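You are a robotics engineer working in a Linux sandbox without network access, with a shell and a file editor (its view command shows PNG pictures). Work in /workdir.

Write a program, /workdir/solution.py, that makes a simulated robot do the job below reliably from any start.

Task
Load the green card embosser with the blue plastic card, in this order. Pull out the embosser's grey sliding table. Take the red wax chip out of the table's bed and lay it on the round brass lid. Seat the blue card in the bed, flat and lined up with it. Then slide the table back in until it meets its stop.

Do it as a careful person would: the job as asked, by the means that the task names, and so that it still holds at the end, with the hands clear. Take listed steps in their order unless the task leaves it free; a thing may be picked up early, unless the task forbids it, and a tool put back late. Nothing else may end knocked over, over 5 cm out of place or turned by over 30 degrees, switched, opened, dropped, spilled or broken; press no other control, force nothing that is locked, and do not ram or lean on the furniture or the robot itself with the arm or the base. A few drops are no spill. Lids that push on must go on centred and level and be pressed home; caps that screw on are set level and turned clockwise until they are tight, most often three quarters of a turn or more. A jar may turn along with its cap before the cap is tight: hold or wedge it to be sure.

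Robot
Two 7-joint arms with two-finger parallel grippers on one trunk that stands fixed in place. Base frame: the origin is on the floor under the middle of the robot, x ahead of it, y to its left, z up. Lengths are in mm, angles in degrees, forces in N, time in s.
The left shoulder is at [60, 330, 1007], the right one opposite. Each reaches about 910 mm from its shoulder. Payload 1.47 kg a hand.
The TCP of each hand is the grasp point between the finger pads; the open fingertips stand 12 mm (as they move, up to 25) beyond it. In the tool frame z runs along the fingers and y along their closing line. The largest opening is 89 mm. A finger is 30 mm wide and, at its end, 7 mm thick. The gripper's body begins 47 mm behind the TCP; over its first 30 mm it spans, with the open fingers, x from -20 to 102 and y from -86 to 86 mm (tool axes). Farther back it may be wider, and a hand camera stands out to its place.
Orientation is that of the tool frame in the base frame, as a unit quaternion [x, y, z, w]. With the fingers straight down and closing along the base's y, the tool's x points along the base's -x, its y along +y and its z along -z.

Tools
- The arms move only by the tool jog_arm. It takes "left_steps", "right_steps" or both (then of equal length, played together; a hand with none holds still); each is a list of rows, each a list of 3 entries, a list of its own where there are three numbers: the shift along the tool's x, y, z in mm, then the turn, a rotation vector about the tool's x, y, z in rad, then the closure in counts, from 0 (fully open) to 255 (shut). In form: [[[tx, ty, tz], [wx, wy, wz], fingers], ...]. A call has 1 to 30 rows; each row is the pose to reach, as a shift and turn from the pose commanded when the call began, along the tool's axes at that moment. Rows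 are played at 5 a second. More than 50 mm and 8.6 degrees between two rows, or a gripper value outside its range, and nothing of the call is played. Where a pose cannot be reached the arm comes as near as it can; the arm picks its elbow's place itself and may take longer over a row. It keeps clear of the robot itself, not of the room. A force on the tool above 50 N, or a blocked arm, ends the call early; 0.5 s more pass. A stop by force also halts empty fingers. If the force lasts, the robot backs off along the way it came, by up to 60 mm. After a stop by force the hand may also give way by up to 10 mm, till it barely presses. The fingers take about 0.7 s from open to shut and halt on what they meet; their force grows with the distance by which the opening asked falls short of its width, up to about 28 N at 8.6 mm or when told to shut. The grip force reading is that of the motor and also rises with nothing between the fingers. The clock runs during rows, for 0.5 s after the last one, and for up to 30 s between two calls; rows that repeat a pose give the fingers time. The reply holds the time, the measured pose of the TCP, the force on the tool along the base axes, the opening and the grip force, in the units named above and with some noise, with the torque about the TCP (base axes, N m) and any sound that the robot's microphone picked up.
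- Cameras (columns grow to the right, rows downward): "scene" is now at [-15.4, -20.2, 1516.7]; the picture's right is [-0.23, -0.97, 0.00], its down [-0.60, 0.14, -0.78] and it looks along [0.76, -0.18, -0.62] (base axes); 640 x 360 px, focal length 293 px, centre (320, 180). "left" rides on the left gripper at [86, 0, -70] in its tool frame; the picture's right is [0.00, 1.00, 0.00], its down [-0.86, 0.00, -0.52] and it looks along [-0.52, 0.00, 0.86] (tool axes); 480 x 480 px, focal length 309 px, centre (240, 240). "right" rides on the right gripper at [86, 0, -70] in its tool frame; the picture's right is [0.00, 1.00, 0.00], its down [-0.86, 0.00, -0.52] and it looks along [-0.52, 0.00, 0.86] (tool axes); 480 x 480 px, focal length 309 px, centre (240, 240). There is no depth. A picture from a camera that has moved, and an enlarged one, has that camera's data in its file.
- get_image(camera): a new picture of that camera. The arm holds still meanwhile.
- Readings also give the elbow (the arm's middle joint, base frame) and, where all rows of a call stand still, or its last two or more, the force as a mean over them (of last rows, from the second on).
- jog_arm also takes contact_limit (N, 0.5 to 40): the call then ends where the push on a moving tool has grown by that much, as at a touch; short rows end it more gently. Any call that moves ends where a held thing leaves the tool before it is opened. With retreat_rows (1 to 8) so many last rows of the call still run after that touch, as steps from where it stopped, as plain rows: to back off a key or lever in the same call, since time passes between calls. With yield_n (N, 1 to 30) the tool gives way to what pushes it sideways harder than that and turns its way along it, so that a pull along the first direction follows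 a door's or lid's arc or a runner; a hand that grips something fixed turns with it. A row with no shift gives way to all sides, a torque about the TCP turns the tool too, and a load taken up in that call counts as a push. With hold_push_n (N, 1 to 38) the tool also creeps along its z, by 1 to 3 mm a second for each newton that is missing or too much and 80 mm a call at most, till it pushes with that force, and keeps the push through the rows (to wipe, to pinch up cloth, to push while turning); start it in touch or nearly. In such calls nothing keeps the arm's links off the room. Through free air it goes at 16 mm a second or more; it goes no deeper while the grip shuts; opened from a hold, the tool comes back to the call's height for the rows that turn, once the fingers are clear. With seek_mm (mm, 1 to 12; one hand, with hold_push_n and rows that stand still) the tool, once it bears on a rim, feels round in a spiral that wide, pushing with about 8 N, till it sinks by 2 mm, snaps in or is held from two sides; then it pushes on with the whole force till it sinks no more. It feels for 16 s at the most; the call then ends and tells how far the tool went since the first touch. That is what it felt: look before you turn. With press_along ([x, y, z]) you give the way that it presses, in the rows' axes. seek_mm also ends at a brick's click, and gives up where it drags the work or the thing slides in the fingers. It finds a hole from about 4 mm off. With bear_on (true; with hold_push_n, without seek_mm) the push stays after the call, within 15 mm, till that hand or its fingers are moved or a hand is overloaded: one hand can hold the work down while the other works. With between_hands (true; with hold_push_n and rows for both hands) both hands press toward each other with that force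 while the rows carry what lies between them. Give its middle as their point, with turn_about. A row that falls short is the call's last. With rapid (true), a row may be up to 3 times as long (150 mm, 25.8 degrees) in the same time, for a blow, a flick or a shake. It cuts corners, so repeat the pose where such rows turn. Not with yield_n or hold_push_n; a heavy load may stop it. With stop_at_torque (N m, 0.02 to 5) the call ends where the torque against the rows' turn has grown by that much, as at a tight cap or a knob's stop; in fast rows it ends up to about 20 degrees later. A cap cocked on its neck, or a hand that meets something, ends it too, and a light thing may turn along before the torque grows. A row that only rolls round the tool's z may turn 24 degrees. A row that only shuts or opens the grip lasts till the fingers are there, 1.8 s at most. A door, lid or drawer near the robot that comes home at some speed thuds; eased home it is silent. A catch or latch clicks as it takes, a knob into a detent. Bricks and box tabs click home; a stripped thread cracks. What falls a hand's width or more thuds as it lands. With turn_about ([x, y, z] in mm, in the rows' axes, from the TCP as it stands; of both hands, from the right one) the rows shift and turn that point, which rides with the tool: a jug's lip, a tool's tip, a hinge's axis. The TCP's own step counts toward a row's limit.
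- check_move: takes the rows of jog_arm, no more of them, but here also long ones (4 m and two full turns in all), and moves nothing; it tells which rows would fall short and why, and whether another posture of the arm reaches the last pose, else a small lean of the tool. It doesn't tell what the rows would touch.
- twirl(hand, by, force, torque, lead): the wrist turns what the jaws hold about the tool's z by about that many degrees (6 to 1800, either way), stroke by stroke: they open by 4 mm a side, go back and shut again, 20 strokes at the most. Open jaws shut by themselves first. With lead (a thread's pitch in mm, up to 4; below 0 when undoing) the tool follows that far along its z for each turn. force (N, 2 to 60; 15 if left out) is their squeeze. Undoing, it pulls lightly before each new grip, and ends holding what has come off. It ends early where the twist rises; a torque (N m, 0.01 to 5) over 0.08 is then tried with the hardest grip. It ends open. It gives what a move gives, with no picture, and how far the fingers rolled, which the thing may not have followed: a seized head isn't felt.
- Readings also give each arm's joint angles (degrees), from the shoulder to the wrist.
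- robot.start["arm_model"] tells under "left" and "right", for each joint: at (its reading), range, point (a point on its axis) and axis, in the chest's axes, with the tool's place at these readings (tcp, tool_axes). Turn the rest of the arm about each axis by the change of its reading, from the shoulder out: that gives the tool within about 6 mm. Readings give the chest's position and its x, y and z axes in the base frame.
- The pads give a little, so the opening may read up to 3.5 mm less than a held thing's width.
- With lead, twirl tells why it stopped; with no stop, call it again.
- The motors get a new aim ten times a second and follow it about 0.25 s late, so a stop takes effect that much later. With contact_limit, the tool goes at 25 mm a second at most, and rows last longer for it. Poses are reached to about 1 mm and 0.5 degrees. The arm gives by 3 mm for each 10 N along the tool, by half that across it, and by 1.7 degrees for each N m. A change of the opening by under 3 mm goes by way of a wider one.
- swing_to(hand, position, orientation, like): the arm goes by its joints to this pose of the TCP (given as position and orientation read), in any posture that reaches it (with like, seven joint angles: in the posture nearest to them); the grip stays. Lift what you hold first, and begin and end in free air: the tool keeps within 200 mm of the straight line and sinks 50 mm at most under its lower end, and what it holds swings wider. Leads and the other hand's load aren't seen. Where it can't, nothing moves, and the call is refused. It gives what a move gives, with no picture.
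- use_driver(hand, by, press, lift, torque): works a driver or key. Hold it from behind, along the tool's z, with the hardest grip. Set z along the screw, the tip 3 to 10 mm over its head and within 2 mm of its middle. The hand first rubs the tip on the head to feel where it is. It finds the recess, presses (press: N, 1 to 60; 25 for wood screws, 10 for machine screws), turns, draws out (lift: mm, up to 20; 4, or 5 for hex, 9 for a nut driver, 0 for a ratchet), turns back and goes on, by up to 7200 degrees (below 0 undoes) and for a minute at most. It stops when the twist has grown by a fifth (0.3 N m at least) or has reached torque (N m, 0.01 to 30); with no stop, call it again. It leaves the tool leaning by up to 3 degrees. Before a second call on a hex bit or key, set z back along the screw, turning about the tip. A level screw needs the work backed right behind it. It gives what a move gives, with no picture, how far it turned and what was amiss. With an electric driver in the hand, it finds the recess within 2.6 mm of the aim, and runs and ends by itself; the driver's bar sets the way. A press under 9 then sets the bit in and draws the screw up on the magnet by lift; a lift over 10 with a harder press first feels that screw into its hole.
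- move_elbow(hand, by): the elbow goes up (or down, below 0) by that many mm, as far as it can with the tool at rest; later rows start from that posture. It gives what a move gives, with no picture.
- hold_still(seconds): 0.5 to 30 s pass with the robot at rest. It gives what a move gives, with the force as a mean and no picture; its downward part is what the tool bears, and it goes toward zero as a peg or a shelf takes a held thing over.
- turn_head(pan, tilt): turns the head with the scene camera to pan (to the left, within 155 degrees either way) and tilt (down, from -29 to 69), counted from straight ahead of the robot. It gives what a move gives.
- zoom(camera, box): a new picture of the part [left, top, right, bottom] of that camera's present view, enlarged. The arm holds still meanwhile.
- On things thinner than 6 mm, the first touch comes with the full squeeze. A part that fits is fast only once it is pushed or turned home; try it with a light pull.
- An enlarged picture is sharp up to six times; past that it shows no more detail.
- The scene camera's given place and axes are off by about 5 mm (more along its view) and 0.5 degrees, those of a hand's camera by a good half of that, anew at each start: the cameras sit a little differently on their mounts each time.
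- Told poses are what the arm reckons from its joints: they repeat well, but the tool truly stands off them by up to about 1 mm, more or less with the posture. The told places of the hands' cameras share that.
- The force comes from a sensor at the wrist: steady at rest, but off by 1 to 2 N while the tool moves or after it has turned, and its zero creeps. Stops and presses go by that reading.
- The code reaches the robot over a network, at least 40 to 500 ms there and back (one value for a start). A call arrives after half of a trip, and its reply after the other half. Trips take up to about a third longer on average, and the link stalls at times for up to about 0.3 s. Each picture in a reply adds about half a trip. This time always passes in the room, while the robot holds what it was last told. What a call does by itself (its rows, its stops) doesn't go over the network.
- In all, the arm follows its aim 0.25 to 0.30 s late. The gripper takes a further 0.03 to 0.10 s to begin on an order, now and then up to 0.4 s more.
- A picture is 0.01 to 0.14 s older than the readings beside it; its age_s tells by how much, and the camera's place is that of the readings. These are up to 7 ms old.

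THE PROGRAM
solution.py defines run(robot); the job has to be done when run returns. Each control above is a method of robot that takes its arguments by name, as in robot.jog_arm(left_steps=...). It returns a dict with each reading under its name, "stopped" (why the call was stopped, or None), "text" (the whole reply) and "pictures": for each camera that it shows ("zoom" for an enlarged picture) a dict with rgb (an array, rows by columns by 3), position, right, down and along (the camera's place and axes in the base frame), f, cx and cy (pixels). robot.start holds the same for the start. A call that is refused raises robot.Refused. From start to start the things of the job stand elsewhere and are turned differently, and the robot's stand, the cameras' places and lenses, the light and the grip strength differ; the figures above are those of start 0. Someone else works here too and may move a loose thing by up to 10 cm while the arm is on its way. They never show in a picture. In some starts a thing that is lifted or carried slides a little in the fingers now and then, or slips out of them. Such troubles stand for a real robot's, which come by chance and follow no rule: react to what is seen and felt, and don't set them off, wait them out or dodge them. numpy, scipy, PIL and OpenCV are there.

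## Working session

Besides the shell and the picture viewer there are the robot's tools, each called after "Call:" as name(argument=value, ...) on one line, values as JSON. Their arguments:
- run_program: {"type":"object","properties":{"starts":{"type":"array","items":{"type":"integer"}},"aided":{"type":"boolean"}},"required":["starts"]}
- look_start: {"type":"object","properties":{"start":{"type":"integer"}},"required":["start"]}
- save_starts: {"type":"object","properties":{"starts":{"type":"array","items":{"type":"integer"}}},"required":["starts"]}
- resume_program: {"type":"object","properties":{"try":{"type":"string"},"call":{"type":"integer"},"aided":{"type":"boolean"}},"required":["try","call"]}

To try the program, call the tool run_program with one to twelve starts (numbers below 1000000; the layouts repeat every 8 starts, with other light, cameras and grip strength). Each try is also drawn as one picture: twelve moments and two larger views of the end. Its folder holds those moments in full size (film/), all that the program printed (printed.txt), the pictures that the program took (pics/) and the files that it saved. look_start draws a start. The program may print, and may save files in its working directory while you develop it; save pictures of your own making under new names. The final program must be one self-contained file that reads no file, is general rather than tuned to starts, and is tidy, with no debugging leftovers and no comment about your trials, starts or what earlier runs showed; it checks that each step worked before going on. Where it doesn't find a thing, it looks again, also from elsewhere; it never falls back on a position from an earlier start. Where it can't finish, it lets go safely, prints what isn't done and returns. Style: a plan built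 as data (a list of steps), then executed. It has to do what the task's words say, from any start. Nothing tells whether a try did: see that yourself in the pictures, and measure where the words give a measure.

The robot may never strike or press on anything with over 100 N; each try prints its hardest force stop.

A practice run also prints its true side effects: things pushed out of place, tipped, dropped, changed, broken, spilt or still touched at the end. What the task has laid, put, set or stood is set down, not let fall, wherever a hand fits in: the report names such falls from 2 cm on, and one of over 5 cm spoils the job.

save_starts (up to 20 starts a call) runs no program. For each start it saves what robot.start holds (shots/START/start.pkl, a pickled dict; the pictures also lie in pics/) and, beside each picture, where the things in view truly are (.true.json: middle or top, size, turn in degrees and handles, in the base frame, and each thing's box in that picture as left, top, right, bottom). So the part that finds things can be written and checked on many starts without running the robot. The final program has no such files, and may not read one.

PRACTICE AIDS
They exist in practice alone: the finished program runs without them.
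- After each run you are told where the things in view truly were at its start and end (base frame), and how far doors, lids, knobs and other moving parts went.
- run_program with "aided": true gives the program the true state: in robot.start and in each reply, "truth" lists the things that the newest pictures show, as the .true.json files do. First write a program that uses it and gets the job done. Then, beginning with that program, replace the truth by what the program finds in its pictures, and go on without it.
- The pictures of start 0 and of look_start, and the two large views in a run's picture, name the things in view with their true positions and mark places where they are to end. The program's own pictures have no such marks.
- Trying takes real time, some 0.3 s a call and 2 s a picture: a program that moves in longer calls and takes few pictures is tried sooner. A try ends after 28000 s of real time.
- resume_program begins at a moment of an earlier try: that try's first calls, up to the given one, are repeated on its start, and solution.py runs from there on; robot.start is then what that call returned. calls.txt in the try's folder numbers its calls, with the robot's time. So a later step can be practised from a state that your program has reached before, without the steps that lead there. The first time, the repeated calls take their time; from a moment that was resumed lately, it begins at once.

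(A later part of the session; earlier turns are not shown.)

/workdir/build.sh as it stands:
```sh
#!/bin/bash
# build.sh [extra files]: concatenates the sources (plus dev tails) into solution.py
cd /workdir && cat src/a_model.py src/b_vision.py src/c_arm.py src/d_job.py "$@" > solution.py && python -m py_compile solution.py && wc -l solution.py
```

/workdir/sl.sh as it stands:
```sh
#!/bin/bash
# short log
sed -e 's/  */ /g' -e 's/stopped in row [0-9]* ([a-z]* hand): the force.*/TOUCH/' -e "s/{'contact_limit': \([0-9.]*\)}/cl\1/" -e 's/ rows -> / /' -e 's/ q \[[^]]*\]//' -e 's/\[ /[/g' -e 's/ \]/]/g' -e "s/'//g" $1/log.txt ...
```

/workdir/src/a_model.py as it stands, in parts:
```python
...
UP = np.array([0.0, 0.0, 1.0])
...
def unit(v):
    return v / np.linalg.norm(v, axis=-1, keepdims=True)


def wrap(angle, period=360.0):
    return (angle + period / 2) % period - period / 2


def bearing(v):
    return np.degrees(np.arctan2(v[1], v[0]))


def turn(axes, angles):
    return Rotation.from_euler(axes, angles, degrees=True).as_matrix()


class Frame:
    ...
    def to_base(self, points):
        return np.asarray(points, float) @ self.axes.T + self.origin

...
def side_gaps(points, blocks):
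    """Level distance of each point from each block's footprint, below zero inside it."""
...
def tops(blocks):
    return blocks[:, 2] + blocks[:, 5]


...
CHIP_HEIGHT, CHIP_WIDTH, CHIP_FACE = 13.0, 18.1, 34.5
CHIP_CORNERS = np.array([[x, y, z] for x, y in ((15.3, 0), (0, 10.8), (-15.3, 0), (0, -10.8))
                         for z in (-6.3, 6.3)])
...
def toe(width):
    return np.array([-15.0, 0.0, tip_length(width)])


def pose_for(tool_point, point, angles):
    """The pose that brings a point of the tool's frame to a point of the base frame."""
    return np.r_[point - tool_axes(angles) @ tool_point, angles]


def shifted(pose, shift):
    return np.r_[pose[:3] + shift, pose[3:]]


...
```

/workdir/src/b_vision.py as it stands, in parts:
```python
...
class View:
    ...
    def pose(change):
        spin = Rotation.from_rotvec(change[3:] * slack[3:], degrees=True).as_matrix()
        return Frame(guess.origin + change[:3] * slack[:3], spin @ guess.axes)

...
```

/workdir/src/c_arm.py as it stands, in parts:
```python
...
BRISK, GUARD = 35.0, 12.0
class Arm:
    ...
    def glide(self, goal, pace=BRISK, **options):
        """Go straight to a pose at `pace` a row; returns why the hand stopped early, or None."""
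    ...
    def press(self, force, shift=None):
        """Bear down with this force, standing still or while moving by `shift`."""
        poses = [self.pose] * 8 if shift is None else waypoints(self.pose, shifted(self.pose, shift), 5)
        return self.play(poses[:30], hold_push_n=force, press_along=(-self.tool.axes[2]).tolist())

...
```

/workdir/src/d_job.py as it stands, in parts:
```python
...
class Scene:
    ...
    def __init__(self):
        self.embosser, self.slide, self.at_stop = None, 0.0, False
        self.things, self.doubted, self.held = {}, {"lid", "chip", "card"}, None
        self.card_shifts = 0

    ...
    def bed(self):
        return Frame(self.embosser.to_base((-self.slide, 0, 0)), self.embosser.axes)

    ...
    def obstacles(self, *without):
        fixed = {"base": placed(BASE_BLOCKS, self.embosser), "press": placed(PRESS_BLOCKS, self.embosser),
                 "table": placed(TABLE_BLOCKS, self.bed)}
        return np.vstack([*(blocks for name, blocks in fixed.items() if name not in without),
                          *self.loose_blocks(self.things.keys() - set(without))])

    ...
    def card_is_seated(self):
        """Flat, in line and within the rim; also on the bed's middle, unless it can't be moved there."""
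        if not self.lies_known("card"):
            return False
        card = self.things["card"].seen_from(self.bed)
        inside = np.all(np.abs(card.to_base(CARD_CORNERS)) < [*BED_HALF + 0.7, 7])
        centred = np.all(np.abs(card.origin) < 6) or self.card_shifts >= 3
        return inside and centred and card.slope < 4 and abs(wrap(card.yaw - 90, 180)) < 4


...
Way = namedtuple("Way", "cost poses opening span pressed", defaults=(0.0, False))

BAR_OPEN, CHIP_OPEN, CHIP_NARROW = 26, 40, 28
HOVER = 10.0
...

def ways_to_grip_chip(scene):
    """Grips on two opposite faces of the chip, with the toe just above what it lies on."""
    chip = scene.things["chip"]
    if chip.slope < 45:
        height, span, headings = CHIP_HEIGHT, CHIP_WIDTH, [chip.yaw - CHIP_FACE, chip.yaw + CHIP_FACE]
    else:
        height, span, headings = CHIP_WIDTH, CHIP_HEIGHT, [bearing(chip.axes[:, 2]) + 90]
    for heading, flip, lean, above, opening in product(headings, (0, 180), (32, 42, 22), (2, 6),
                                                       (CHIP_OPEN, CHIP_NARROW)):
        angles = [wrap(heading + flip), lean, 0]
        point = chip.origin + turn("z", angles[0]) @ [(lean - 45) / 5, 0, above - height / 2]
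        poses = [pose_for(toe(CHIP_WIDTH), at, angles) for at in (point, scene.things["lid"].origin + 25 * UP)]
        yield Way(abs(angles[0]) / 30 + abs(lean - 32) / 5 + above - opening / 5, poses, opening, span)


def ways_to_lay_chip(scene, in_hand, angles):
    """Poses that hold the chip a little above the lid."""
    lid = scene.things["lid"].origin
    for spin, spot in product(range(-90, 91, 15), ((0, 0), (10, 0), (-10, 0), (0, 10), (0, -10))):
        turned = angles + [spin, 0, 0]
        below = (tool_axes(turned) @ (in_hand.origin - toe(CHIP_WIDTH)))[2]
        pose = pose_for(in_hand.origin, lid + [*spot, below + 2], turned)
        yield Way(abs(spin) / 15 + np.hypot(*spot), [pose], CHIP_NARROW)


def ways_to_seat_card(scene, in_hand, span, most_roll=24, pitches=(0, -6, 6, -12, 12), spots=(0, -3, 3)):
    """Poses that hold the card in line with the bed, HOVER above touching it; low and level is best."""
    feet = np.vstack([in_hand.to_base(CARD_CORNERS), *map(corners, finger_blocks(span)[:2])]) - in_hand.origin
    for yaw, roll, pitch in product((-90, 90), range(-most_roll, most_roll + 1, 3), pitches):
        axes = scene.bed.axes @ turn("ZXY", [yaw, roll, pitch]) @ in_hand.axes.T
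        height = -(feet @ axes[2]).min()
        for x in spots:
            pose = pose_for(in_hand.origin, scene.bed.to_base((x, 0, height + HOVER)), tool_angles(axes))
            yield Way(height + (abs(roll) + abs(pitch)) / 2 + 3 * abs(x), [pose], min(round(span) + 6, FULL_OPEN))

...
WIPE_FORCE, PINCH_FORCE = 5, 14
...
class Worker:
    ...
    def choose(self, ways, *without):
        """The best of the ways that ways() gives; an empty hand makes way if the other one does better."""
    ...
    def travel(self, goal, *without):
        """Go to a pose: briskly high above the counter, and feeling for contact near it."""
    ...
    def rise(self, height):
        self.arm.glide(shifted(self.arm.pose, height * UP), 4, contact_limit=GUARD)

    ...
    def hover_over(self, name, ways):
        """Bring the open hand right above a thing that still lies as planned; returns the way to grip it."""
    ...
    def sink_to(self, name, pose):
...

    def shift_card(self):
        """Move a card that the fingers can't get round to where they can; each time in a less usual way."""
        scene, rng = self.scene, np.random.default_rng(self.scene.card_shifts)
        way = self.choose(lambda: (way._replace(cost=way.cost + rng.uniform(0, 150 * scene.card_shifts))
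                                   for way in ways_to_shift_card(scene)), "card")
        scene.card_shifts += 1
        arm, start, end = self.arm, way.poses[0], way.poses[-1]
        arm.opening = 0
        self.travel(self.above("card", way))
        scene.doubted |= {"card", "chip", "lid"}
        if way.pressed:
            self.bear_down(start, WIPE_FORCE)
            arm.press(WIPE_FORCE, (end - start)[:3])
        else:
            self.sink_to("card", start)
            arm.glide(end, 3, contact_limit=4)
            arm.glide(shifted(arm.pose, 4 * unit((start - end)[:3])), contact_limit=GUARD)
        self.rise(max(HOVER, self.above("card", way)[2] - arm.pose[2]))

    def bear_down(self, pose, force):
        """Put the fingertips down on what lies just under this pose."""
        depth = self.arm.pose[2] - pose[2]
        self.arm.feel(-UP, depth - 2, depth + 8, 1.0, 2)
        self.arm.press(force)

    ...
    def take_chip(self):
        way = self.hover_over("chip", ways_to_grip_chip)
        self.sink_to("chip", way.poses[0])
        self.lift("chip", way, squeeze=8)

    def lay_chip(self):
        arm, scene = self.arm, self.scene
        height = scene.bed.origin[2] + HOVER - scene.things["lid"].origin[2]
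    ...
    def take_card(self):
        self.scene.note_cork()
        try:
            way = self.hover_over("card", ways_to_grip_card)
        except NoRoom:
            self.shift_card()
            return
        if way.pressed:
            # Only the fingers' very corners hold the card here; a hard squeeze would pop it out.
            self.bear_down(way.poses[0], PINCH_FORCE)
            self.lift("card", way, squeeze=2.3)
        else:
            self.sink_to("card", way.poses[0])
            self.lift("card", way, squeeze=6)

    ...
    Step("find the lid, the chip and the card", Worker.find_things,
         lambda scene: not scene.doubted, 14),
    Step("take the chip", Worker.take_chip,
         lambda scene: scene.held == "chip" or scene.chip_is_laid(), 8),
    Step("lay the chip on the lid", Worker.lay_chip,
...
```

Call:
run_program(starts=[25,28,29,34,35], aided=true)

```text
start 25: the program ran to its end; ended at 117 s after 60 calls; force stops 0; side effects: none; picture: runs/021_start25/film.png
truly, at the start (base frame, mm): card embosser table middle [765.0, 120.0, 917.0], slid to 0.0 (shut 0.0, open 95.0); dye chip middle [770.0, 120.0, 930.0], turned 0.0 degrees; brass lid middle [610.0, -30.0, 905.0], turned 0.0 degrees; prepaid gift card middle [660.0, -130.0, 924.0], turned 0.0 degrees; card embosser bed top [770.0, 120.0, 924.0], turned -90.0 degrees; blank gift card middle [620.0, 360.0, 900.0], turned -86.0 degrees; cork stopper middle [660.0, -130.0, 912.0], turned 0.0 degrees
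truly, at the end (base frame, mm): card embosser table middle [670.0, 120.0, 917.0], slid to 95.0 (shut 0.0, open 95.0); dye chip middle [643.0, 51.0, 909.0], turned 0.0 degrees; brass lid middle [610.0, -30.0, 905.0], turned 0.0 degrees; prepaid gift card middle [660.0, -130.0, 924.0], turned 0.0 degrees; card embosser bed top [675.0, 120.0, 924.0], turned -90.0 degrees; blank gift card middle [620.0, 360.0, 900.0], turned -86.0 degrees; jar labeller crank middle [686.0, -478.0, 978.0], turned to 0.0 degrees (shut 0.0, open 360.0); jar labeller chuck middle [720.0, -350.0, 957.0], turned to 0.0 degrees (shut 0.0, open 360.0); blank gift card middle [710.0, 360.0, 900.0], turned -86.0 degrees; foil press power switch middle [716.0, 508.0, 936.0], turned to -22.0 degrees (shut -22.0, open 22.0); foil press lever middle [749.0, 598.0, 1154.0], turned to -0.0 degrees (shut 0.0, open 60.0); jar labeller wheel middle [795.0, -350.0, 1000.0], turned to -0.0 degrees (shut 0.0, open 360.0); cork stopper middle [660.0, -130.0, 912.0], turned 0.0 degrees
truly, parts that move: card embosser table slides from 0 (shut) to 95 (open) mm: 0 at the start, 0 to 95 on the way, 95 at the end; jar labeller crank turns from 0 (shut) to 360 (open) degrees: 0 at the start, 0 to 0 on the way, 0 at the end; jar labeller chuck turns from 0 (shut) to 360 (open) degrees: 0 at the start, 0 to 0 on the way, 0 at the end; jar labeller wheel turns from 0 (shut) to 360 (open) degrees: -0 at the start, -0 to -0 on the way, -0 at the end; jar labeller fork slides from 0 (shut) to 8 (open) mm: -0 at the start, -0 to -0 on the way, -0 at the end; foil press power switch turns from -22 (shut) to 22 (open) degrees: -22 at the start, -22 to -22 on the way, -22 at the end; foil press lever turns from 0 (shut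) to 60 (open) degrees: -0 at the start, -0 to -0 on the way, -0 at the end; card embosser ram slides from 0 (shut) to 35 (open) mm: 0 at the start, 0 to 0 on the way, 0 at the end
lay the chip on the lid: the chip is no longer between the fingers
take the chip: no pose of the hand is both clear and within reach
take the chip: no pose of the hand is both clear and within reach
take the chip: no pose of the hand is both clear and within reach
take the chip: no pose of the hand is both clear and within reach
take the chip: no pose of the hand is both clear and within reach
take the chip: no pose of the hand is both clear and within reach
take the chip: no pose of the hand is both clear and within reach
Not done: take the chip; lay the chip on the lid; take the card; seat the card in the bed; slide the table in to its stop

start 28: the program ran to its end; ended at 117 s after 58 calls; force stops 0; side effects: none; picture: runs/021_start28/film.png
truly, at the start (base frame, mm): card embosser table middle [765.0, 120.0, 917.0], slid to 0.0 (shut 0.0, open 95.0); dye chip middle [770.0, 120.0, 930.0], turned 0.0 degrees; brass lid middle [610.0, -30.0, 905.0], turned 0.0 degrees; prepaid gift card middle [660.0, -130.0, 924.0], turned 0.0 degrees; card embosser bed top [770.0, 120.0, 924.0], turned -90.0 degrees; blank gift card middle [620.0, 360.0, 900.0], turned -86.0 degrees; card embosser lever middle [769.0, 78.0, 1154.0], turned to -0.0 degrees (shut 0.0, open 60.0); card embosser ram middle [770.0, 120.0, 1003.0], slid to 0.0 (shut 0.0, open 35.0)
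truly, at the end (base frame, mm): card embosser table middle [670.0, 120.0, 917.0], slid to 95.0 (shut 0.0, open 95.0); dye chip middle [644.0, 45.0, 906.0], turned 0.0 degrees; brass lid middle [610.0, -30.0, 905.0], turned 0.0 degrees; prepaid gift card middle [660.0, -130.0, 924.0], turned 0.0 degrees; card embosser bed top [675.0, 120.0, 924.0], turned -90.0 degrees; blank gift card middle [620.0, 360.0, 900.0], turned -86.0 degrees; jar labeller crank middle [686.0, -478.0, 978.0], turned to 0.0 degrees (shut 0.0, open 360.0); jar labeller chuck middle [720.0, -350.0, 957.0], turned to 0.0 degrees (shut 0.0, open 360.0); blank gift card middle [710.0, 360.0, 900.0], turned -86.0 degrees; foil press power switch middle [716.0, 508.0, 936.0], turned to -22.0 degrees (shut -22.0, open 22.0); foil press lever middle [749.0, 598.0, 1154.0], turned to -0.0 degrees (shut 0.0, open 60.0); jar labeller wheel middle [795.0, -350.0, 1000.0], turned to -0.0 degrees (shut 0.0, open 360.0); cork stopper middle [660.0, -130.0, 912.0], turned 0.0 degrees
truly, parts that move: card embosser table slides from 0 (shut) to 95 (open) mm: 0 at the start, 0 to 95 on the way, 95 at the end; card embosser lever turns from 0 (shut) to 60 (open) degrees: -0 at the start, -0 to -0 on the way, -0 at the end; card embosser ram slides from 0 (shut) to 35 (open) mm: 0 at the start, 0 to 0 on the way, 0 at the end; foil press power switch turns from -22 (shut) to 22 (open) degrees: -22 at the start, -22 to -22 on the way, -22 at the end; foil press lever turns from 0 (shut) to 60 (open) degrees: -0 at the start, -0 to -0 on the way, -0 at the end; jar labeller crank turns from 0 (shut) to 360 (open) degrees: 0 at the start, 0 to 0 on the way, 0 at the end; jar labeller chuck turns from 0 (shut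) to 360 (open) degrees: 0 at the start, 0 to 0 on the way, 0 at the end; jar labeller wheel turns from 0 (shut) to 360 (open) degrees: -0 at the start, -0 to -0 on the way, -0 at the end
lay the chip on the lid: the chip is no longer between the fingers
take the chip: no pose of the hand is both clear and within reach
take the chip: no pose of the hand is both clear and within reach
take the chip: no pose of the hand is both clear and within reach
take the chip: no pose of the hand is both clear and within reach
take the chip: no pose of the hand is both clear and within reach
take the chip: no pose of the hand is both clear and within reach
take the chip: no pose of the hand is both clear and within reach
Not done: take the chip; lay the chip on the lid; take the card; seat the card in the bed; slide the table in to its stop

start 29: the program ran to its end; ended at 226 s after 102 calls; force stops 0; side effects: none; picture: runs/021_start29/film.png
truly, at the start (base frame, mm): card embosser table middle [765.0, 120.0, 917.0], slid to 0.0 (shut 0.0, open 95.0); dye chip middle [770.0, 120.0, 930.0], turned 0.0 degrees; brass lid middle [610.0, -30.0, 905.0], turned 0.0 degrees; prepaid gift card middle [660.0, -130.0, 924.0], turned 0.0 degrees; card embosser bed top [770.0, 120.0, 924.0], turned -90.0 degrees; cork stopper middle [660.0, -130.0, 912.0], turned 0.0 degrees; card embosser lever middle [769.0, 78.0, 1154.0], turned to -0.0 degrees (shut 0.0, open 60.0); blank gift card middle [620.0, 360.0, 900.0], turned -86.0 degrees
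truly, at the end (base frame, mm): card embosser table middle [765.0, 120.0, 917.0], slid to 0.0 (shut 0.0, open 95.0); dye chip middle [611.0, -32.0, 920.0], turned -5.0 degrees; brass lid middle [610.0, -30.0, 905.0], turned 0.0 degrees; prepaid gift card middle [771.0, 120.0, 924.0], turned -90.0 degrees; card embosser bed top [770.0, 120.0, 924.0], turned -90.0 degrees; blank gift card middle [620.0, 360.0, 900.0], turned -86.0 degrees; jar labeller crank middle [686.0, -478.0, 978.0], turned to 0.0 degrees (shut 0.0, open 360.0); jar labeller chuck middle [720.0, -350.0, 957.0], turned to 0.0 degrees (shut 0.0, open 360.0); blank gift card middle [710.0, 360.0, 900.0], turned -86.0 degrees; foil press power switch middle [716.0, 508.0, 936.0], turned to -22.0 degrees (shut -22.0, open 22.0); foil press lever middle [749.0, 598.0, 1154.0], turned to -0.0 degrees (shut 0.0, open 60.0); jar labeller wheel middle [795.0, -350.0, 1000.0], turned to -0.0 degrees (shut 0.0, open 360.0); cork stopper middle [660.0, -130.0, 912.0], turned 0.0 degrees
truly, parts that move: card embosser table slides from 0 (shut) to 95 (open) mm: 0 at the start, 0 to 95 on the way, 0 at the end; card embosser lever turns from 0 (shut) to 60 (open) degrees: -0 at the start, -0 to -0 on the way, -0 at the end; foil press power switch turns from -22 (shut) to 22 (open) degrees: -22 at the start, -22 to -22 on the way, -22 at the end; foil press lever turns from 0 (shut) to 60 (open) degrees: -0 at the start, -0 to -0 on the way, -0 at the end; jar labeller crank turns from 0 (shut) to 360 (open) degrees: 0 at the start, 0 to 0 on the way, 0 at the end; jar labeller chuck turns from 0 (shut) to 360 (open) degrees: 0 at the start, 0 to 0 on the way, 0 at the end; jar labeller wheel turns from 0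 (shut) to 360 (open) degrees: -0 at the start, -0 to -0 on the way, -0 at the end; jar labeller fork slides from 0 (shut) to 8 (open) mm: -0 at the start, -0 to -0 on the way, -0 at the end
lay the chip on the lid: the chip is no longer between the fingers
Done: the chip lies on the lid, the card is seated and the table is at its stop.

start 34: the program ran to its end; ended at 121 s after 59 calls; force stops 0; side effects: none; picture: runs/021_start34/film.png
truly, at the start (base frame, mm): card embosser table middle [865.0, 20.0, 917.0], slid to 0.0 (shut 0.0, open 95.0); dye chip middle [870.0, 20.0, 930.0], turned 0.0 degrees; brass lid middle [710.0, -130.0, 905.0], turned 0.0 degrees; prepaid gift card middle [760.0, -230.0, 924.0], turned 0.0 degrees; card embosser bed top [870.0, 20.0, 924.0], turned -90.0 degrees
truly, at the end (base frame, mm): card embosser table middle [770.0, 20.0, 917.0], slid to 95.0 (shut 0.0, open 95.0); dye chip middle [736.0, -85.0, 909.0], turned -30.0 degrees; brass lid middle [710.0, -130.0, 905.0], turned 0.0 degrees; prepaid gift card middle [760.0, -230.0, 924.0], turned 0.0 degrees; card embosser bed top [775.0, 20.0, 924.0], turned -90.0 degrees; blank gift card middle [720.0, 260.0, 900.0], turned -86.0 degrees
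truly, parts that move: card embosser table slides from 0 (shut) to 95 (open) mm: 0 at the start, 0 to 95 on the way, 95 at the end; card embosser ram slides from 0 (shut) to 35 (open) mm: 0 at the start, 0 to 0 on the way, 0 at the end; card embosser lever turns from 0 (shut) to 60 (open) degrees: -0 at the start, -0 to -0 on the way, -0 at the end; card cupboard drawer slides from 0 (shut) to 234 (open) mm: 0 at the start, 0 to 0 on the way, 0 at the end; foil press power switch turns from -22 (shut) to 22 (open) degrees: -22 at the start, -22 to -22 on the way, -22 at the end; jar labeller chuck turns from 0 (shut) to 360 (open) degrees: 0 at the start, 0 to 0 on the way, 0 at the end; jar labeller wheel turns from 0 (shut) to 360 (open) degrees: -0 at the start, -0 to -0 on the way, -0 at the end; jar labeller roller slides from 0 (shut) to 30 (open) mm: 0 at the start, 0 to 0 on the way, 0 at the end
lay the chip on the lid: the chip is no longer between the fingers
take the chip: no pose of the hand is both clear and within reach
take the chip: no pose of the hand is both clear and within reach
take the chip: no pose of the hand is both clear and within reach
take the chip: no pose of the hand is both clear and within reach
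take the chip: no pose of the hand is both clear and within reach
take the chip: no pose of the hand is both clear and within reach
take the chip: no pose of the hand is both clear and within reach
Not done: take the chip; lay the chip on the lid; take the card; seat the card in the bed; slide the table in to its stop

start 35: the program ran to its end; ended at 118 s after 57 calls; force stops 0; side effects: none; picture: runs/021_start35/film.png
truly, at the start (base frame, mm): card embosser table middle [865.0, 20.0, 917.0], slid to 0.0 (shut 0.0, open 95.0); dye chip middle [870.0, 20.0, 930.0], turned 0.0 degrees; brass lid middle [710.0, -130.0, 905.0], turned 0.0 degrees; prepaid gift card middle [760.0, -230.0, 924.0], turned 0.0 degrees; card embosser bed top [870.0, 20.0, 924.0], turned -90.0 degrees
truly, at the end (base frame, mm): card embosser table middle [770.0, 20.0, 917.0], slid to 95.0 (shut 0.0, open 95.0); dye chip middle [754.0, -49.0, 909.0], turned -1.0 degrees; brass lid middle [710.0, -130.0, 905.0], turned 0.0 degrees; prepaid gift card middle [760.0, -230.0, 924.0], turned 0.0 degrees; card embosser bed top [775.0, 20.0, 924.0], turned -90.0 degrees; blank gift card middle [720.0, 260.0, 900.0], turned -86.0 degrees
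truly, parts that move: card embosser table slides from 0 (shut) to 95 (open) mm: 0 at the start, 0 to 95 on the way, 95 at the end; card embosser ram slides from 0 (shut) to 35 (open) mm: 0 at the start, 0 to 0 on the way, 0 at the end; card embosser lever turns from 0 (shut) to 60 (open) degrees: -0 at the start, -0 to -0 on the way, -0 at the end; card cupboard drawer slides from 0 (shut) to 234 (open) mm: 0 at the start, 0 to 0 on the way, 0 at the end; foil press power switch turns from -22 (shut) to 22 (open) degrees: -22 at the start, -22 to -22 on the way, -22 at the end; jar labeller chuck turns from 0 (shut) to 360 (open) degrees: 0 at the start, 0 to 0 on the way, 0 at the end; jar labeller wheel turns from 0 (shut) to 360 (open) degrees: -0 at the start, -0 to -0 on the way, -0 at the end; jar labeller roller slides from 0 (shut) to 30 (open) mm: 0 at the start, 0 to 0 on the way, 0 at the end
lay the chip on the lid: the chip is no longer between the fingers
take the chip: no pose of the hand is both clear and within reach
take the chip: no pose of the hand is both clear and within reach
take the chip: no pose of the hand is both clear and within reach
take the chip: no pose of the hand is both clear and within reach
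take the chip: no pose of the hand is both clear and within reach
take the chip: no pose of the hand is both clear and within reach
take the chip: no pose of the hand is both clear and within reach
Not done: take the chip; lay the chip on the lid; take the card; seat the card in the bed; slide the table in to its stop
```

```bash
cd /workdir && python - <<'E'
p='src/d_job.py'; s=open(p).read()
def rep(a,b):
    global s
    assert s.count(a)==1,a
    s=s.replace(a,b)
a=s.index("def ways_to_grip_chip"); b=s.index("def ways_to_lay_chip")
s=s[:a]+'''def ways_to_grip_chip(scene):
    """Grips about square to two opposite faces of the chip, with the toe just above what it lies on."""
    chip = scene.things["chip"]
    points = chip.to_base(CHIP_CORNERS)
    faces = [chip.yaw - CHIP_FACE, chip.yaw + CHIP_FACE] if chip.slope < 45 else [bearing(chip.axes[:, 2]) + 90]
    for face, flip, skew, lean, above, room in product(faces, (0, 180), (0, -10, 10, -20, 20), (32, 42, 22),
                                                       (2, 6), (22, 10)):
        heading = wrap(face + flip + skew)
        level = turn("z", heading)
        _, span, height = np.ptp(points @ level, axis=0)
        point = chip.origin + level @ [(lean - 45) / 5, 0, above - height / 2]
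        poses = [pose_for(toe(span), at, [heading, lean, 0]) for at in (point, scene.things["lid"].origin + 25 * UP)]
        yield Way(abs(heading) / 30 + abs(skew) + abs(lean - 32) / 5 + above - room / 5, poses, round(span) + room, span)


def ways_to_shift_chip(scene):
    """Wipes of the shut fingers that draw the chip by its top to where there is room round it."""
    chip, blocks = scene.things["chip"], scene.obstacles("chip", "press")
    heights = chip.to_base(CHIP_CORNERS)[:, 2]
    walls, top = blocks[tops(blocks) > heights.min() + 2], np.r_[chip.origin[:2], heights.max() + 3]

    def cost(shift):
        room = side_gaps(chip.origin + np.linspace(0, shift, 8), walls).min(1, initial=40)
        jam = max(0.0, min(room[0], 16) - room.min())
        return np.linalg.norm(shift) - 3 * room[-1] + 20 * jam + abs(shift @ scene.bed.axes[:, 0])

    shift = min((turn("z", heading) @ [distance, 0, 0]
                 for heading, distance in product(range(0, 360, 15), range(12, 50, 6))), key=cost)
    for heading, lean, ahead in product(range(-90, 91, 15), (35, 20, 48), (0, 3, 6, 9)):
        poses = [pose_for(toe(0), top + ahead * unit(shift) + gone, [heading, lean, 0]) for gone in (0, shift)]
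        yield Way(10 * ahead + abs(heading) / 3 + abs(lean - 35), poses, 0, pressed=True)


'''+s[b:]
rep("BAR_OPEN, CHIP_OPEN, CHIP_NARROW = 26, 40, 28","BAR_OPEN, CHIP_OPEN = 26, 30")
rep("[pose], CHIP_NARROW)","[pose], CHIP_OPEN)")
a=s.index("    def shift_card(self):"); b=s.index("    def bear_down")
s=s[:a]+'''    def shift(self, name, ways):
        """Move a thing that the fingers can't get round to where they can; each time in a less usual way."""
        scene = self.scene
        chance, spread = np.random.default_rng(scene.shifts[name]), 150 * scene.shifts[name]
        way = self.choose(lambda: (way._replace(cost=way.cost + chance.uniform(0, spread)) for way in ways(scene)), name)
        scene.shifts[name] += 1
        arm, start, end = self.arm, way.poses[0], way.poses[-1]
        arm.opening = 0
        self.travel(self.above(name, way))
        scene.doubted |= {name, "chip", "lid"}
        if way.pressed:
            self.bear_down(start, WIPE_FORCE)
            arm.press(WIPE_FORCE, (end - start)[:3])
        else:
            self.sink_to(name, start)
            arm.glide(end, 3, contact_limit=4)
            arm.glide(shifted(arm.pose, 4 * unit((start - end)[:3])), contact_limit=GUARD)
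        self.rise(max(HOVER, self.above(name, way)[2] - arm.pose[2]))

'''+s[b:]
rep("self.shift_card()",'self.shift("card", ways_to_shift_card)')
rep("self.card_shifts = 0","self.shifts = Counter()")
rep("self.card_shifts >= 3",'self.shifts["card"] >= 3')
rep("""        way = self.hover_over("chip", ways_to_grip_chip)
""","""        try:
            way = self.hover_over("chip", ways_to_grip_chip)
        except NoRoom:
            self.shift("chip", ways_to_shift_chip)
            return
""")
open(p,'w').write(s)
E
./build.sh src/z_dev.py src/z_test.py
```

```text
1537 solution.py
```

Call:
run_program(starts=[25,28,34,35], aided=true)

```text
start 25: the program ran to its end; ended at 293 s after 135 calls; force stops 0; side effects: none; picture: runs/022_start25/film.png
truly, at the start (base frame, mm): card embosser table middle [765.0, 120.0, 917.0], slid to 0.0 (shut 0.0, open 95.0); dye chip middle [770.0, 120.0, 930.0], turned 0.0 degrees; brass lid middle [610.0, -30.0, 905.0], turned 0.0 degrees; prepaid gift card middle [660.0, -130.0, 924.0], turned 0.0 degrees; card embosser bed top [770.0, 120.0, 924.0], turned -90.0 degrees; blank gift card middle [620.0, 360.0, 900.0], turned -86.0 degrees; cork stopper middle [660.0, -130.0, 912.0], turned 0.0 degrees
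truly, at the end (base frame, mm): card embosser table middle [765.0, 120.0, 917.0], slid to 0.0 (shut 0.0, open 95.0); dye chip middle [695.0, -60.0, 917.0], turned -20.0 degrees; brass lid middle [695.0, -58.0, 905.0], turned -1.0 degrees; prepaid gift card middle [770.0, 118.0, 924.0], turned -90.0 degrees; card embosser bed top [770.0, 120.0, 924.0], turned -90.0 degrees; blank gift card middle [620.0, 360.0, 900.0], turned -86.0 degrees; jar labeller crank middle [686.0, -478.0, 978.0], turned to 0.0 degrees (shut 0.0, open 360.0); jar labeller chuck middle [720.0, -350.0, 957.0], turned to 0.0 degrees (shut 0.0, open 360.0); blank gift card middle [710.0, 360.0, 900.0], turned -86.0 degrees; foil press power switch middle [716.0, 508.0, 936.0], turned to -22.0 degrees (shut -22.0, open 22.0); foil press lever middle [749.0, 598.0, 1154.0], turned to -0.0 degrees (shut 0.0, open 60.0); jar labeller wheel middle [795.0, -350.0, 1000.0], turned to -0.0 degrees (shut 0.0, open 360.0); cork stopper middle [660.0, -130.0, 912.0], turned 0.0 degrees
truly, parts that move: card embosser table slides from 0 (shut) to 95 (open) mm: 0 at the start, 0 to 95 on the way, 0 at the end; jar labeller crank turns from 0 (shut) to 360 (open) degrees: 0 at the start, 0 to 0 on the way, 0 at the end; jar labeller chuck turns from 0 (shut) to 360 (open) degrees: 0 at the start, 0 to 0 on the way, 0 at the end; jar labeller wheel turns from 0 (shut) to 360 (open) degrees: -0 at the start, -0 to -0 on the way, -0 at the end; jar labeller fork slides from 0 (shut) to 8 (open) mm: -0 at the start, -0 to -0 on the way, -0 at the end; foil press power switch turns from -22 (shut) to 22 (open) degrees: -22 at the start, -22 to -22 on the way, -22 at the end; foil press lever turns from 0 (shut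) to 60 (open) degrees: -0 at the start, -0 to -0 on the way, -0 at the end; card embosser ram slides from 0 (shut) to 35 (open) mm: 0 at the start, 0 to 0 on the way, 0 at the end
lay the chip on the lid: the chip is no longer between the fingers
Done: the chip lies on the lid, the card is seated and the table is at its stop.

start 28: the program ran to its end; ended at 282 s after 124 calls; force stops 0; side effects: none; picture: runs/022_start28/film.png
truly, at the start (base frame, mm): card embosser table middle [765.0, 120.0, 917.0], slid to 0.0 (shut 0.0, open 95.0); dye chip middle [770.0, 120.0, 930.0], turned 0.0 degrees; brass lid middle [610.0, -30.0, 905.0], turned 0.0 degrees; prepaid gift card middle [660.0, -130.0, 924.0], turned 0.0 degrees; card embosser bed top [770.0, 120.0, 924.0], turned -90.0 degrees; blank gift card middle [620.0, 360.0, 900.0], turned -86.0 degrees; card embosser lever middle [769.0, 78.0, 1154.0], turned to -0.0 degrees (shut 0.0, open 60.0); card embosser ram middle [770.0, 120.0, 1003.0], slid to 0.0 (shut 0.0, open 35.0)
truly, at the end (base frame, mm): card embosser table middle [765.0, 120.0, 917.0], slid to -0.0 (shut 0.0, open 95.0); dye chip middle [611.0, -31.0, 917.0], turned 2.0 degrees; brass lid middle [610.0, -30.0, 905.0], turned 0.0 degrees; prepaid gift card middle [770.0, 121.0, 924.0], turned -90.0 degrees; card embosser bed top [770.0, 120.0, 924.0], turned -90.0 degrees; blank gift card middle [620.0, 360.0, 900.0], turned -86.0 degrees; jar labeller crank middle [686.0, -478.0, 978.0], turned to 0.0 degrees (shut 0.0, open 360.0); jar labeller chuck middle [720.0, -350.0, 957.0], turned to 0.0 degrees (shut 0.0, open 360.0); blank gift card middle [710.0, 360.0, 900.0], turned -86.0 degrees;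 foil press power switch middle [716.0, 508.0, 936.0], turned to -22.0 degrees (shut -22.0, open 22.0); foil press lever middle [749.0, 598.0, 1154.0], turned to -0.0 degrees (shut 0.0, open 60.0); jar labeller wheel middle [795.0, -350.0, 1000.0], turned to -0.0 degrees (shut 0.0, open 360.0); cork stopper middle [660.0, -130.0, 912.0], turned 0.0 degrees
truly, parts that move: card embosser table slides from 0 (shut) to 95 (open) mm: 0 at the start, 0 to 95 on the way, -0 at the end; card embosser lever turns from 0 (shut) to 60 (open) degrees: -0 at the start, -0 to -0 on the way, -0 at the end; card embosser ram slides from 0 (shut) to 35 (open) mm: 0 at the start, 0 to 0 on the way, 0 at the end; foil press power switch turns from -22 (shut) to 22 (open) degrees: -22 at the start, -22 to -22 on the way, -22 at the end; foil press lever turns from 0 (shut) to 60 (open) degrees: -0 at the start, -0 to -0 on the way, -0 at the end; jar labeller crank turns from 0 (shut) to 360 (open) degrees: 0 at the start, 0 to 0 on the way, 0 at the end; jar labeller chuck turns from 0 (shut) to 360 (open) degrees: 0 at the start, 0 to 0 on the way, 0 at the end; jar labeller wheel turns from 0 (shut) to 360 (open) degrees: -0 at the start, -0 to -0 on the way, -0 at the end
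lay the chip on the lid: the chip is no longer between the fingers
Done: the chip lies on the lid, the card is seated and the table is at its stop.

start 34: the program ran to its end; ended at 266 s after 122 calls; force stops 0; side effects: none; picture: runs/022_start34/film.png
truly, at the start (base frame, mm): card embosser table middle [865.0, 20.0, 917.0], slid to 0.0 (shut 0.0, open 95.0); dye chip middle [870.0, 20.0, 930.0], turned 0.0 degrees; brass lid middle [710.0, -130.0, 905.0], turned 0.0 degrees; prepaid gift card middle [760.0, -230.0, 924.0], turned 0.0 degrees; card embosser bed top [870.0, 20.0, 924.0], turned -90.0 degrees
truly, at the end (base frame, mm): card embosser table middle [865.0, 20.0, 917.0], slid to 0.0 (shut 0.0, open 95.0); dye chip middle [761.0, -166.0, 920.0], turned -20.0 degrees; brass lid middle [763.0, -165.0, 905.0], turned -3.0 degrees; prepaid gift card middle [871.0, 18.0, 924.0], turned 90.0 degrees; card embosser bed top [870.0, 20.0, 924.0], turned -90.0 degrees; blank gift card middle [720.0, 260.0, 900.0], turned -86.0 degrees
truly, parts that move: card embosser table slides from 0 (shut) to 95 (open) mm: 0 at the start, 0 to 95 on the way, 0 at the end; card embosser ram slides from 0 (shut) to 35 (open) mm: 0 at the start, 0 to 0 on the way, 0 at the end; card embosser lever turns from 0 (shut) to 60 (open) degrees: -0 at the start, -0 to -0 on the way, -0 at the end; card cupboard drawer slides from 0 (shut) to 234 (open) mm: 0 at the start, 0 to 0 on the way, 0 at the end; foil press power switch turns from -22 (shut) to 22 (open) degrees: -22 at the start, -22 to -22 on the way, -22 at the end; jar labeller chuck turns from 0 (shut) to 360 (open) degrees: 0 at the start, 0 to 0 on the way, 0 at the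 end; jar labeller wheel turns from 0 (shut) to 360 (open) degrees: -0 at the start, -0 to -0 on the way, -0 at the end; jar labeller roller slides from 0 (shut) to 30 (open) mm: 0 at the start, 0 to 0 on the way, 0 at the end
lay the chip on the lid: the chip is no longer between the fingers
Done: the chip lies on the lid, the card is seated and the table is at its stop.

start 35: the program ran to its end; ended at 295 s after 131 calls; force stops 0; side effects: none; picture: runs/022_start35/film.png
truly, at the start (base frame, mm): card embosser table middle [865.0, 20.0, 917.0], slid to 0.0 (shut 0.0, open 95.0); dye chip middle [870.0, 20.0, 930.0], turned 0.0 degrees; brass lid middle [710.0, -130.0, 905.0], turned 0.0 degrees; prepaid gift card middle [760.0, -230.0, 924.0], turned 0.0 degrees; card embosser bed top [870.0, 20.0, 924.0], turned -90.0 degrees
truly, at the end (base frame, mm): card embosser table middle [865.0, 20.0, 917.0], slid to 0.2 (shut 0.0, open 95.0); dye chip middle [711.0, -129.0, 917.0], turned 46.0 degrees; brass lid middle [710.0, -130.0, 905.0], turned 0.0 degrees; prepaid gift card middle [870.0, 21.0, 924.0], turned 90.0 degrees; card embosser bed top [870.0, 20.0, 924.0], turned -90.0 degrees; blank gift card middle [720.0, 260.0, 900.0], turned -86.0 degrees
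truly, parts that move: card embosser table slides from 0 (shut) to 95 (open) mm: 0 at the start, 0 to 95 on the way, 0.2 at the end; card embosser ram slides from 0 (shut) to 35 (open) mm: 0 at the start, 0 to 0 on the way, 0 at the end; card embosser lever turns from 0 (shut) to 60 (open) degrees: -0 at the start, -0 to -0 on the way, -0 at the end; card cupboard drawer slides from 0 (shut) to 234 (open) mm: 0 at the start, 0 to 0 on the way, 0 at the end; foil press power switch turns from -22 (shut) to 22 (open) degrees: -22 at the start, -22 to -22 on the way, -22 at the end; jar labeller chuck turns from 0 (shut) to 360 (open) degrees: 0 at the start, 0 to 0 on the way, 0 at the end; jar labeller wheel turns from 0 (shut) to 360 (open) degrees: -0 at the start, -0 to -0 on the way, -0 at the end; jar labeller roller slides from 0 (shut) to 30 (open) mm: 0 at the start, 0 to 0 on the way, 0 at the end
lay the chip on the lid: the chip is no longer between the fingers
Done: the chip lies on the lid, the card is seated and the table is at its stop.
```

```bash
cd /workdir && for s in 25 28 34 35; do echo "#### $s"; ./sl.sh runs/022_start$s 150 | sed -n '/TEST/,/take the card/p' | grep "sight chip\|True\|drift\|best_way.*\], \[\|!!" ; done;  ./sl.sh runs/022_start25 130 | sed -n '/TEST/,/take the card/p' | awk '/== lay/{n++} n>=1' | grep -v "route\|best_way"
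```

```text
#### 25
!! lay the chip on the lid: the chip is no longer between the fingers
 sight chip [641.5 48.5 909.2 8.1 89.8] TRUE ([641.0, 49.0, 909.0], 13.0, 90)
 best_way (left, 0.0, 0.0, True, [[639.9 48.5 949.5 0. 35. 0.], [639.9 30.5 949.5 0. 35. 0.]]) cpu 0.1
 sight chip [642.9 43.8 909.1 7.3 89.9] TRUE ([643.0, 44.0, 909.0], 12.0, 90)
 best_way (left, 20.9, 0.0, True, [[641.8 45. 949.4 -45. 35. 0.], [641.8 21. 949.4 -45. 35. 0.]]) cpu 0.1
 sight chip [642.2 39.8 907.3 -25.7 0.1] TRUE ([642.0, 39.0, 906.0], -23.0, 180)
 best_way (left, 8.8, 0.0, True, [[640.7 39.3 945.1 15. 35. 0.], [640.7 15.3 945.1 15. 35. 0.]]) cpu 0.1
 sight chip [642. 20.5 906.3 159.7 0.6] TRUE ([642.0, 21.0, 906.0], -22.0, 180)
 best_way (left, -1.9, 40.0, False, [[639. 19.7 931. 14.2 32. 0.], [694.6 -60. 966. 14.2 32. 0.]]) cpu 0.1
 drift (chip, [-0.2 0.5 -0.], ([642.0, 21.0, 906.0], -22.0, 180)) cpu 0.4
 sight chip [695.2 -60.1 917.6 -20.1 0.5] TRUE ([695.0, -60.0, 917.0], -20.0, 180)
#### 28
!! lay the chip on the lid: the chip is no longer between the fingers
 sight chip [642.7 48. 904.3 -3.5 0.5] TRUE ([644.0, 47.0, 906.0], 0.0, 0)
 best_way (left, 23.0, 0.0, True, [[635.7 44. 941. 30. 48. 0.], [635.7 26. 941. 30. 48. 0.]]) cpu 0.1
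 sight chip [643.2 35.1 904.1 -3.5 0.6] TRUE ([644.0, 34.0, 906.0], 0.0, 0)
 best_way (left, 20.9, 0.0, True, [[642. 36.2 942. -45. 35. 0.], [650.5 27.8 942. -45. 35. 0.]]) cpu 0.1
 sight chip [682. 16.1 904.1 0.9 0.5] TRUE ([683.0, 15.0, 906.0], 0.0, 0)
 best_way (left, -1.2, 40.0, False, [[679.4 14.2 928.8 35.4 32. 0.], [609.4 -30.7 963.7 35.4 32. 0.]]) cpu 0.1
 drift (chip, [-0.2 -0.6 -0.], ([683.0, 15.0, 906.0], 0.0, 0)) cpu 0.4
 sight chip [609.6 -30.2 915.4 3. 0.4] TRUE ([611.0, -31.0, 917.0], 2.0, 0)
#### 34
!! lay the chip on the lid: the chip is no longer between the fingers
 sight chip [734.8 -86.1 907.1 161.1 89.6] TRUE ([735.0, -86.0, 909.0], -31.0, 90)
 best_way (left, 0.0, 0.0, True, [[733.2 -86.1 947.5 0. 35. 0.], [733.2 -68.1 947.5 0. 35. 0.]]) cpu 0.1
 sight chip [734.5 -80.5 907. 160.9 89.5] TRUE ([735.0, -80.0, 909.0], -30.0, 90)
 best_way (right, -1.8, 35.0, False, [[731.6 -79.5 929.2 -19.5 32. 0.], [761.6 -166.7 963.8 -19.5 32. 0.]]) cpu 0.0
 best_way (right, 2.2, 35.0, False, [[731.6 -79.5 933.2 -19.5 32. 0.], [761.6 -166.7 963.8 -19.5 32. 0.]]) cpu 0.0
 drift (chip, [0.2 0.1 0.], ([735.0, -80.0, 909.0], -30.0, 90)) cpu 0.3
 sight chip [760.6 -166.4 919.9 162.1 90.] TRUE ([761.0, -166.0, 920.0], -20.0, 90)
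#### 35
!! lay the chip on the lid: the chip is no longer between the fingers
 sight chip [750.6 -48.2 908.1 -173.6 88.8] TRUE ([752.0, -49.0, 909.0], 0.0, 90)
 best_way (left, 30.0, 0.0, True, [[749. -51.2 948.6 0. 35. 0.], [749. -75.2 948.6 0. 35. 0.]]) cpu 0.1
 sight chip [751.1 -52.5 905.4 37.1 0.2] TRUE ([752.0, -49.0, 909.0], 0.0, 90)
 best_way (left, 48.9, 0.0, True, [[743.4 -57.6 942.1 15. 48. 0.], [743.4 -75.6 942.1 15. 48. 0.]]) cpu 0.1
 sight chip [752.1 -67.1 905.2 35.7 0.4] TRUE ([753.0, -68.0, 906.0], 35.0, 180)
 best_way (right, 12.3, 43.0, False, [[751.1 -73.2 929.4 80.2 42. 0.], [708.2 -135.6 964.3 80.2 42. 0.]]) cpu 0.2
 best_way (right, 12.3, 43.0, False, [[751.1 -73.2 929.4 80.2 42. 0.], [708.2 -135.6 964.3 80.2 42. 0.]]) cpu 0.2
 drift (chip, [0.8 -1.6 0.], ([753.0, -68.0, 906.0], 35.0, 180)) cpu 0.4
 sight chip [710.9 -128.1 917.7 47.7 0.6] TRUE ([711.0, -129.0, 917.0], 46.0, 180)
== lay the chip on the lid
88 l 3 [692.2 -60. 966.4 14. 32.1 0.] w 18.0 F [0.4, -0.4, 0.3] t 193.2 cl12.0 
 sight lid [695.2 -59.6 911.8 0. 0.] TRUE ([695.0, -58.0, 905.0], -1.0, 0)
90 l 19 [692.3 -60.5 941.4 14. 32.1 0.] w 18.0 F [0.0, 0.2, 0.5] t 198.0 cl3 TOUCH
91 l 1 [692.3 -60.6 941.4 14. 32.1 0.] w 18.0 F [0.0, 0.2, 0.4] t 198.8 cl12.0 
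92 l 3 [692.3 -60.6 941.4 14. 32.1 0.] w 30.0 F [0.3, 0.0, -0.1] t 200.3 
93 l 6 [692.2 -60. 963. 14. 32.1 0.] w 30.0 F [-0.1, 0.1, 0.1] t 202.1 cl12.0 
94 l 3 [655.5 -60.6 1028.4 3. 35.3 -0.2] w 30.0 F [-0.1, -0.3, -0.2] t 205.8 cl12.0 
95 l 1 [646.9 -59.6 1044.9 0.2 35.7 0.4] w 30.0 F [0.2, -0.1, 0.2] t 206.8 
96 l 3 [646.8 -59.8 1045. 0.2 35.7 0.4] w 88.8 F [-0.2, -0.4, -0.3] t 208.6 
 sight lid [695.1 -59.9 911.8 0. 0.] TRUE ([695.0, -58.0, 905.0], -1.0, 0)
 sight chip [695.2 -60.1 917.6 -20.1 0.5] TRUE ([695.0, -60.0, 917.0], -20.0, 180)
== take the card
```

```bash
cd /workdir && for s in 25 34; do echo "### $s"; ./sl.sh runs/022_start$s 130 | sed -n '/TEST/,/take the card/p' | grep -v "route\|best_way\|sight chip\|==" | awk '{a[NR]=$0} /sight lid/ && !/TRUE \(\[[67]10.0/ && !d {for(i=NR-10;i<=NR;i++) print a[i]; d=1}'; done
```

```text
### 25
 sight lid [610.5 -31.8 911.8 0. 0.] TRUE ([610.0, -30.0, 905.0], 0.0, 0)
50 l 1 [577.4 -14.2 1027.6 0.2 35.9 -0.2] w 0.0 F [-0.4, 0.1, 0.6] t 104.4 
51 l 4 [639.6 48.9 956.5 0.3 34.9 -0.1] w 0.0 F [0.0, 0.1, -0.2] t 109.6 cl12.0 
52 l 15 [640.1 48.6 947. 0.3 34.9 -0.1] w 0.0 F [-0.1, -0.1, 0.7] t 112.5 cl2 TOUCH
53 l 8 [640. 48.6 946.9 0.3 35. -0.1] w 0.0 F [-1.5, 0.9, 4.2] t 114.7 {hold_push_n: 5} 
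54 l 4 [641.2 30.1 947.8 -0. 35.5 -0.1] w 0.0 F [2.1, 0.4, 5.7] t 116.2 {hold_push_n: 5} 
55 l 3 [639.9 30.8 953.9 -0. 35.2 0.] w 0.0 F [0.2, -0.4, 0.3] t 117.6 cl12.0 
56 l 4 [573.4 -22.8 1032.2 -0. 35.6 -0.1] w 0.0 F [0.1, 0.2, -0.1] t 122.9 cl12.0 
57 l 1 [561.9 -31.9 1044.9 0.3 36. 0.] w 0.0 F [0.3, 0.5, 0.0] t 123.7 
58 l 3 [561.6 -32.5 1045.2 0.1 35.9 -0.] w 88.8 F [0.0, 0.1, 0.1] t 125.6 
 sight lid [694.4 -59.2 911.8 0. 0.] TRUE ([695.0, -58.0, 905.0], -1.0, 0)
### 34
 sight lid [710.6 -131.5 909.7 0. 0.] TRUE ([710.0, -130.0, 905.0], 0.0, 0)
52 l 1 [672.1 -123.4 1029.7 -0.3 35.7 0.3] w 0.0 F [-0.4, -0.1, -0.2] t 110.2 
53 l 3 [733.3 -85.8 954.9 -0.1 35.2 -0.1] w 0.0 F [0.2, 0.1, 0.0] t 115.1 cl12.0 
54 l 16 [733.2 -85.8 945.4 -0.1 35.2 -0.1] w 0.0 F [0.3, 0.2, 0.8] t 118.4 cl2 TOUCH
55 l 8 [733.3 -85.8 945.3 0.3 35.2 -0.2] w 0.0 F [-0.9, 1.2, 5.3] t 120.7 {hold_push_n: 5} 
56 l 4 [734.5 -69. 947.2 0.3 35.4 -0.6] w 0.0 F [1.2, -0.7, 6.2] t 122.2 {hold_push_n: 5} 
57 l 3 [733.1 -69.2 951.1 0.3 34.9 -0.2] w 0.0 F [-0.2, 0.1, -0.7] t 123.5 cl12.0 
58 l 4 [671.3 -122. 1029.4 0. 35.7 -0.3] w 0.0 F [-0.2, -0.1, -0.1] t 128.8 cl12.0 
59 l 1 [662. -130.7 1042.9 -0.5 36.4 0.3] w 0.0 F [0.3, -0.2, 0.0] t 129.8 
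60 l 3 [662. -130.8 1042.1 -0.5 36.4 0.3] w 88.8 F [0.2, 0.1, -0.2] t 131.8 
 sight lid [762.1 -166.8 909.7 0. 0.] TRUE ([763.0, -165.0, 905.0], -3.0, 0)
```

```bash
cd /workdir && sed -i 's/scene.held == "chip" or scene.chip_is_laid(), 8)/scene.held == "chip" or scene.chip_is_laid(), 12)/; s/lambda scene: not scene.doubted, 14)/lambda scene: not scene.doubted, 24)/' src/d_job.py && python mktest.py 30:foollid:85:-30:0 10:foollid:-20:-70:0 31:foolchip:10:15:20 33:foolcard:40:60:20 && ./build.sh src/z_dev.py src/z_test.py
```

```text
1537 solution.py
```

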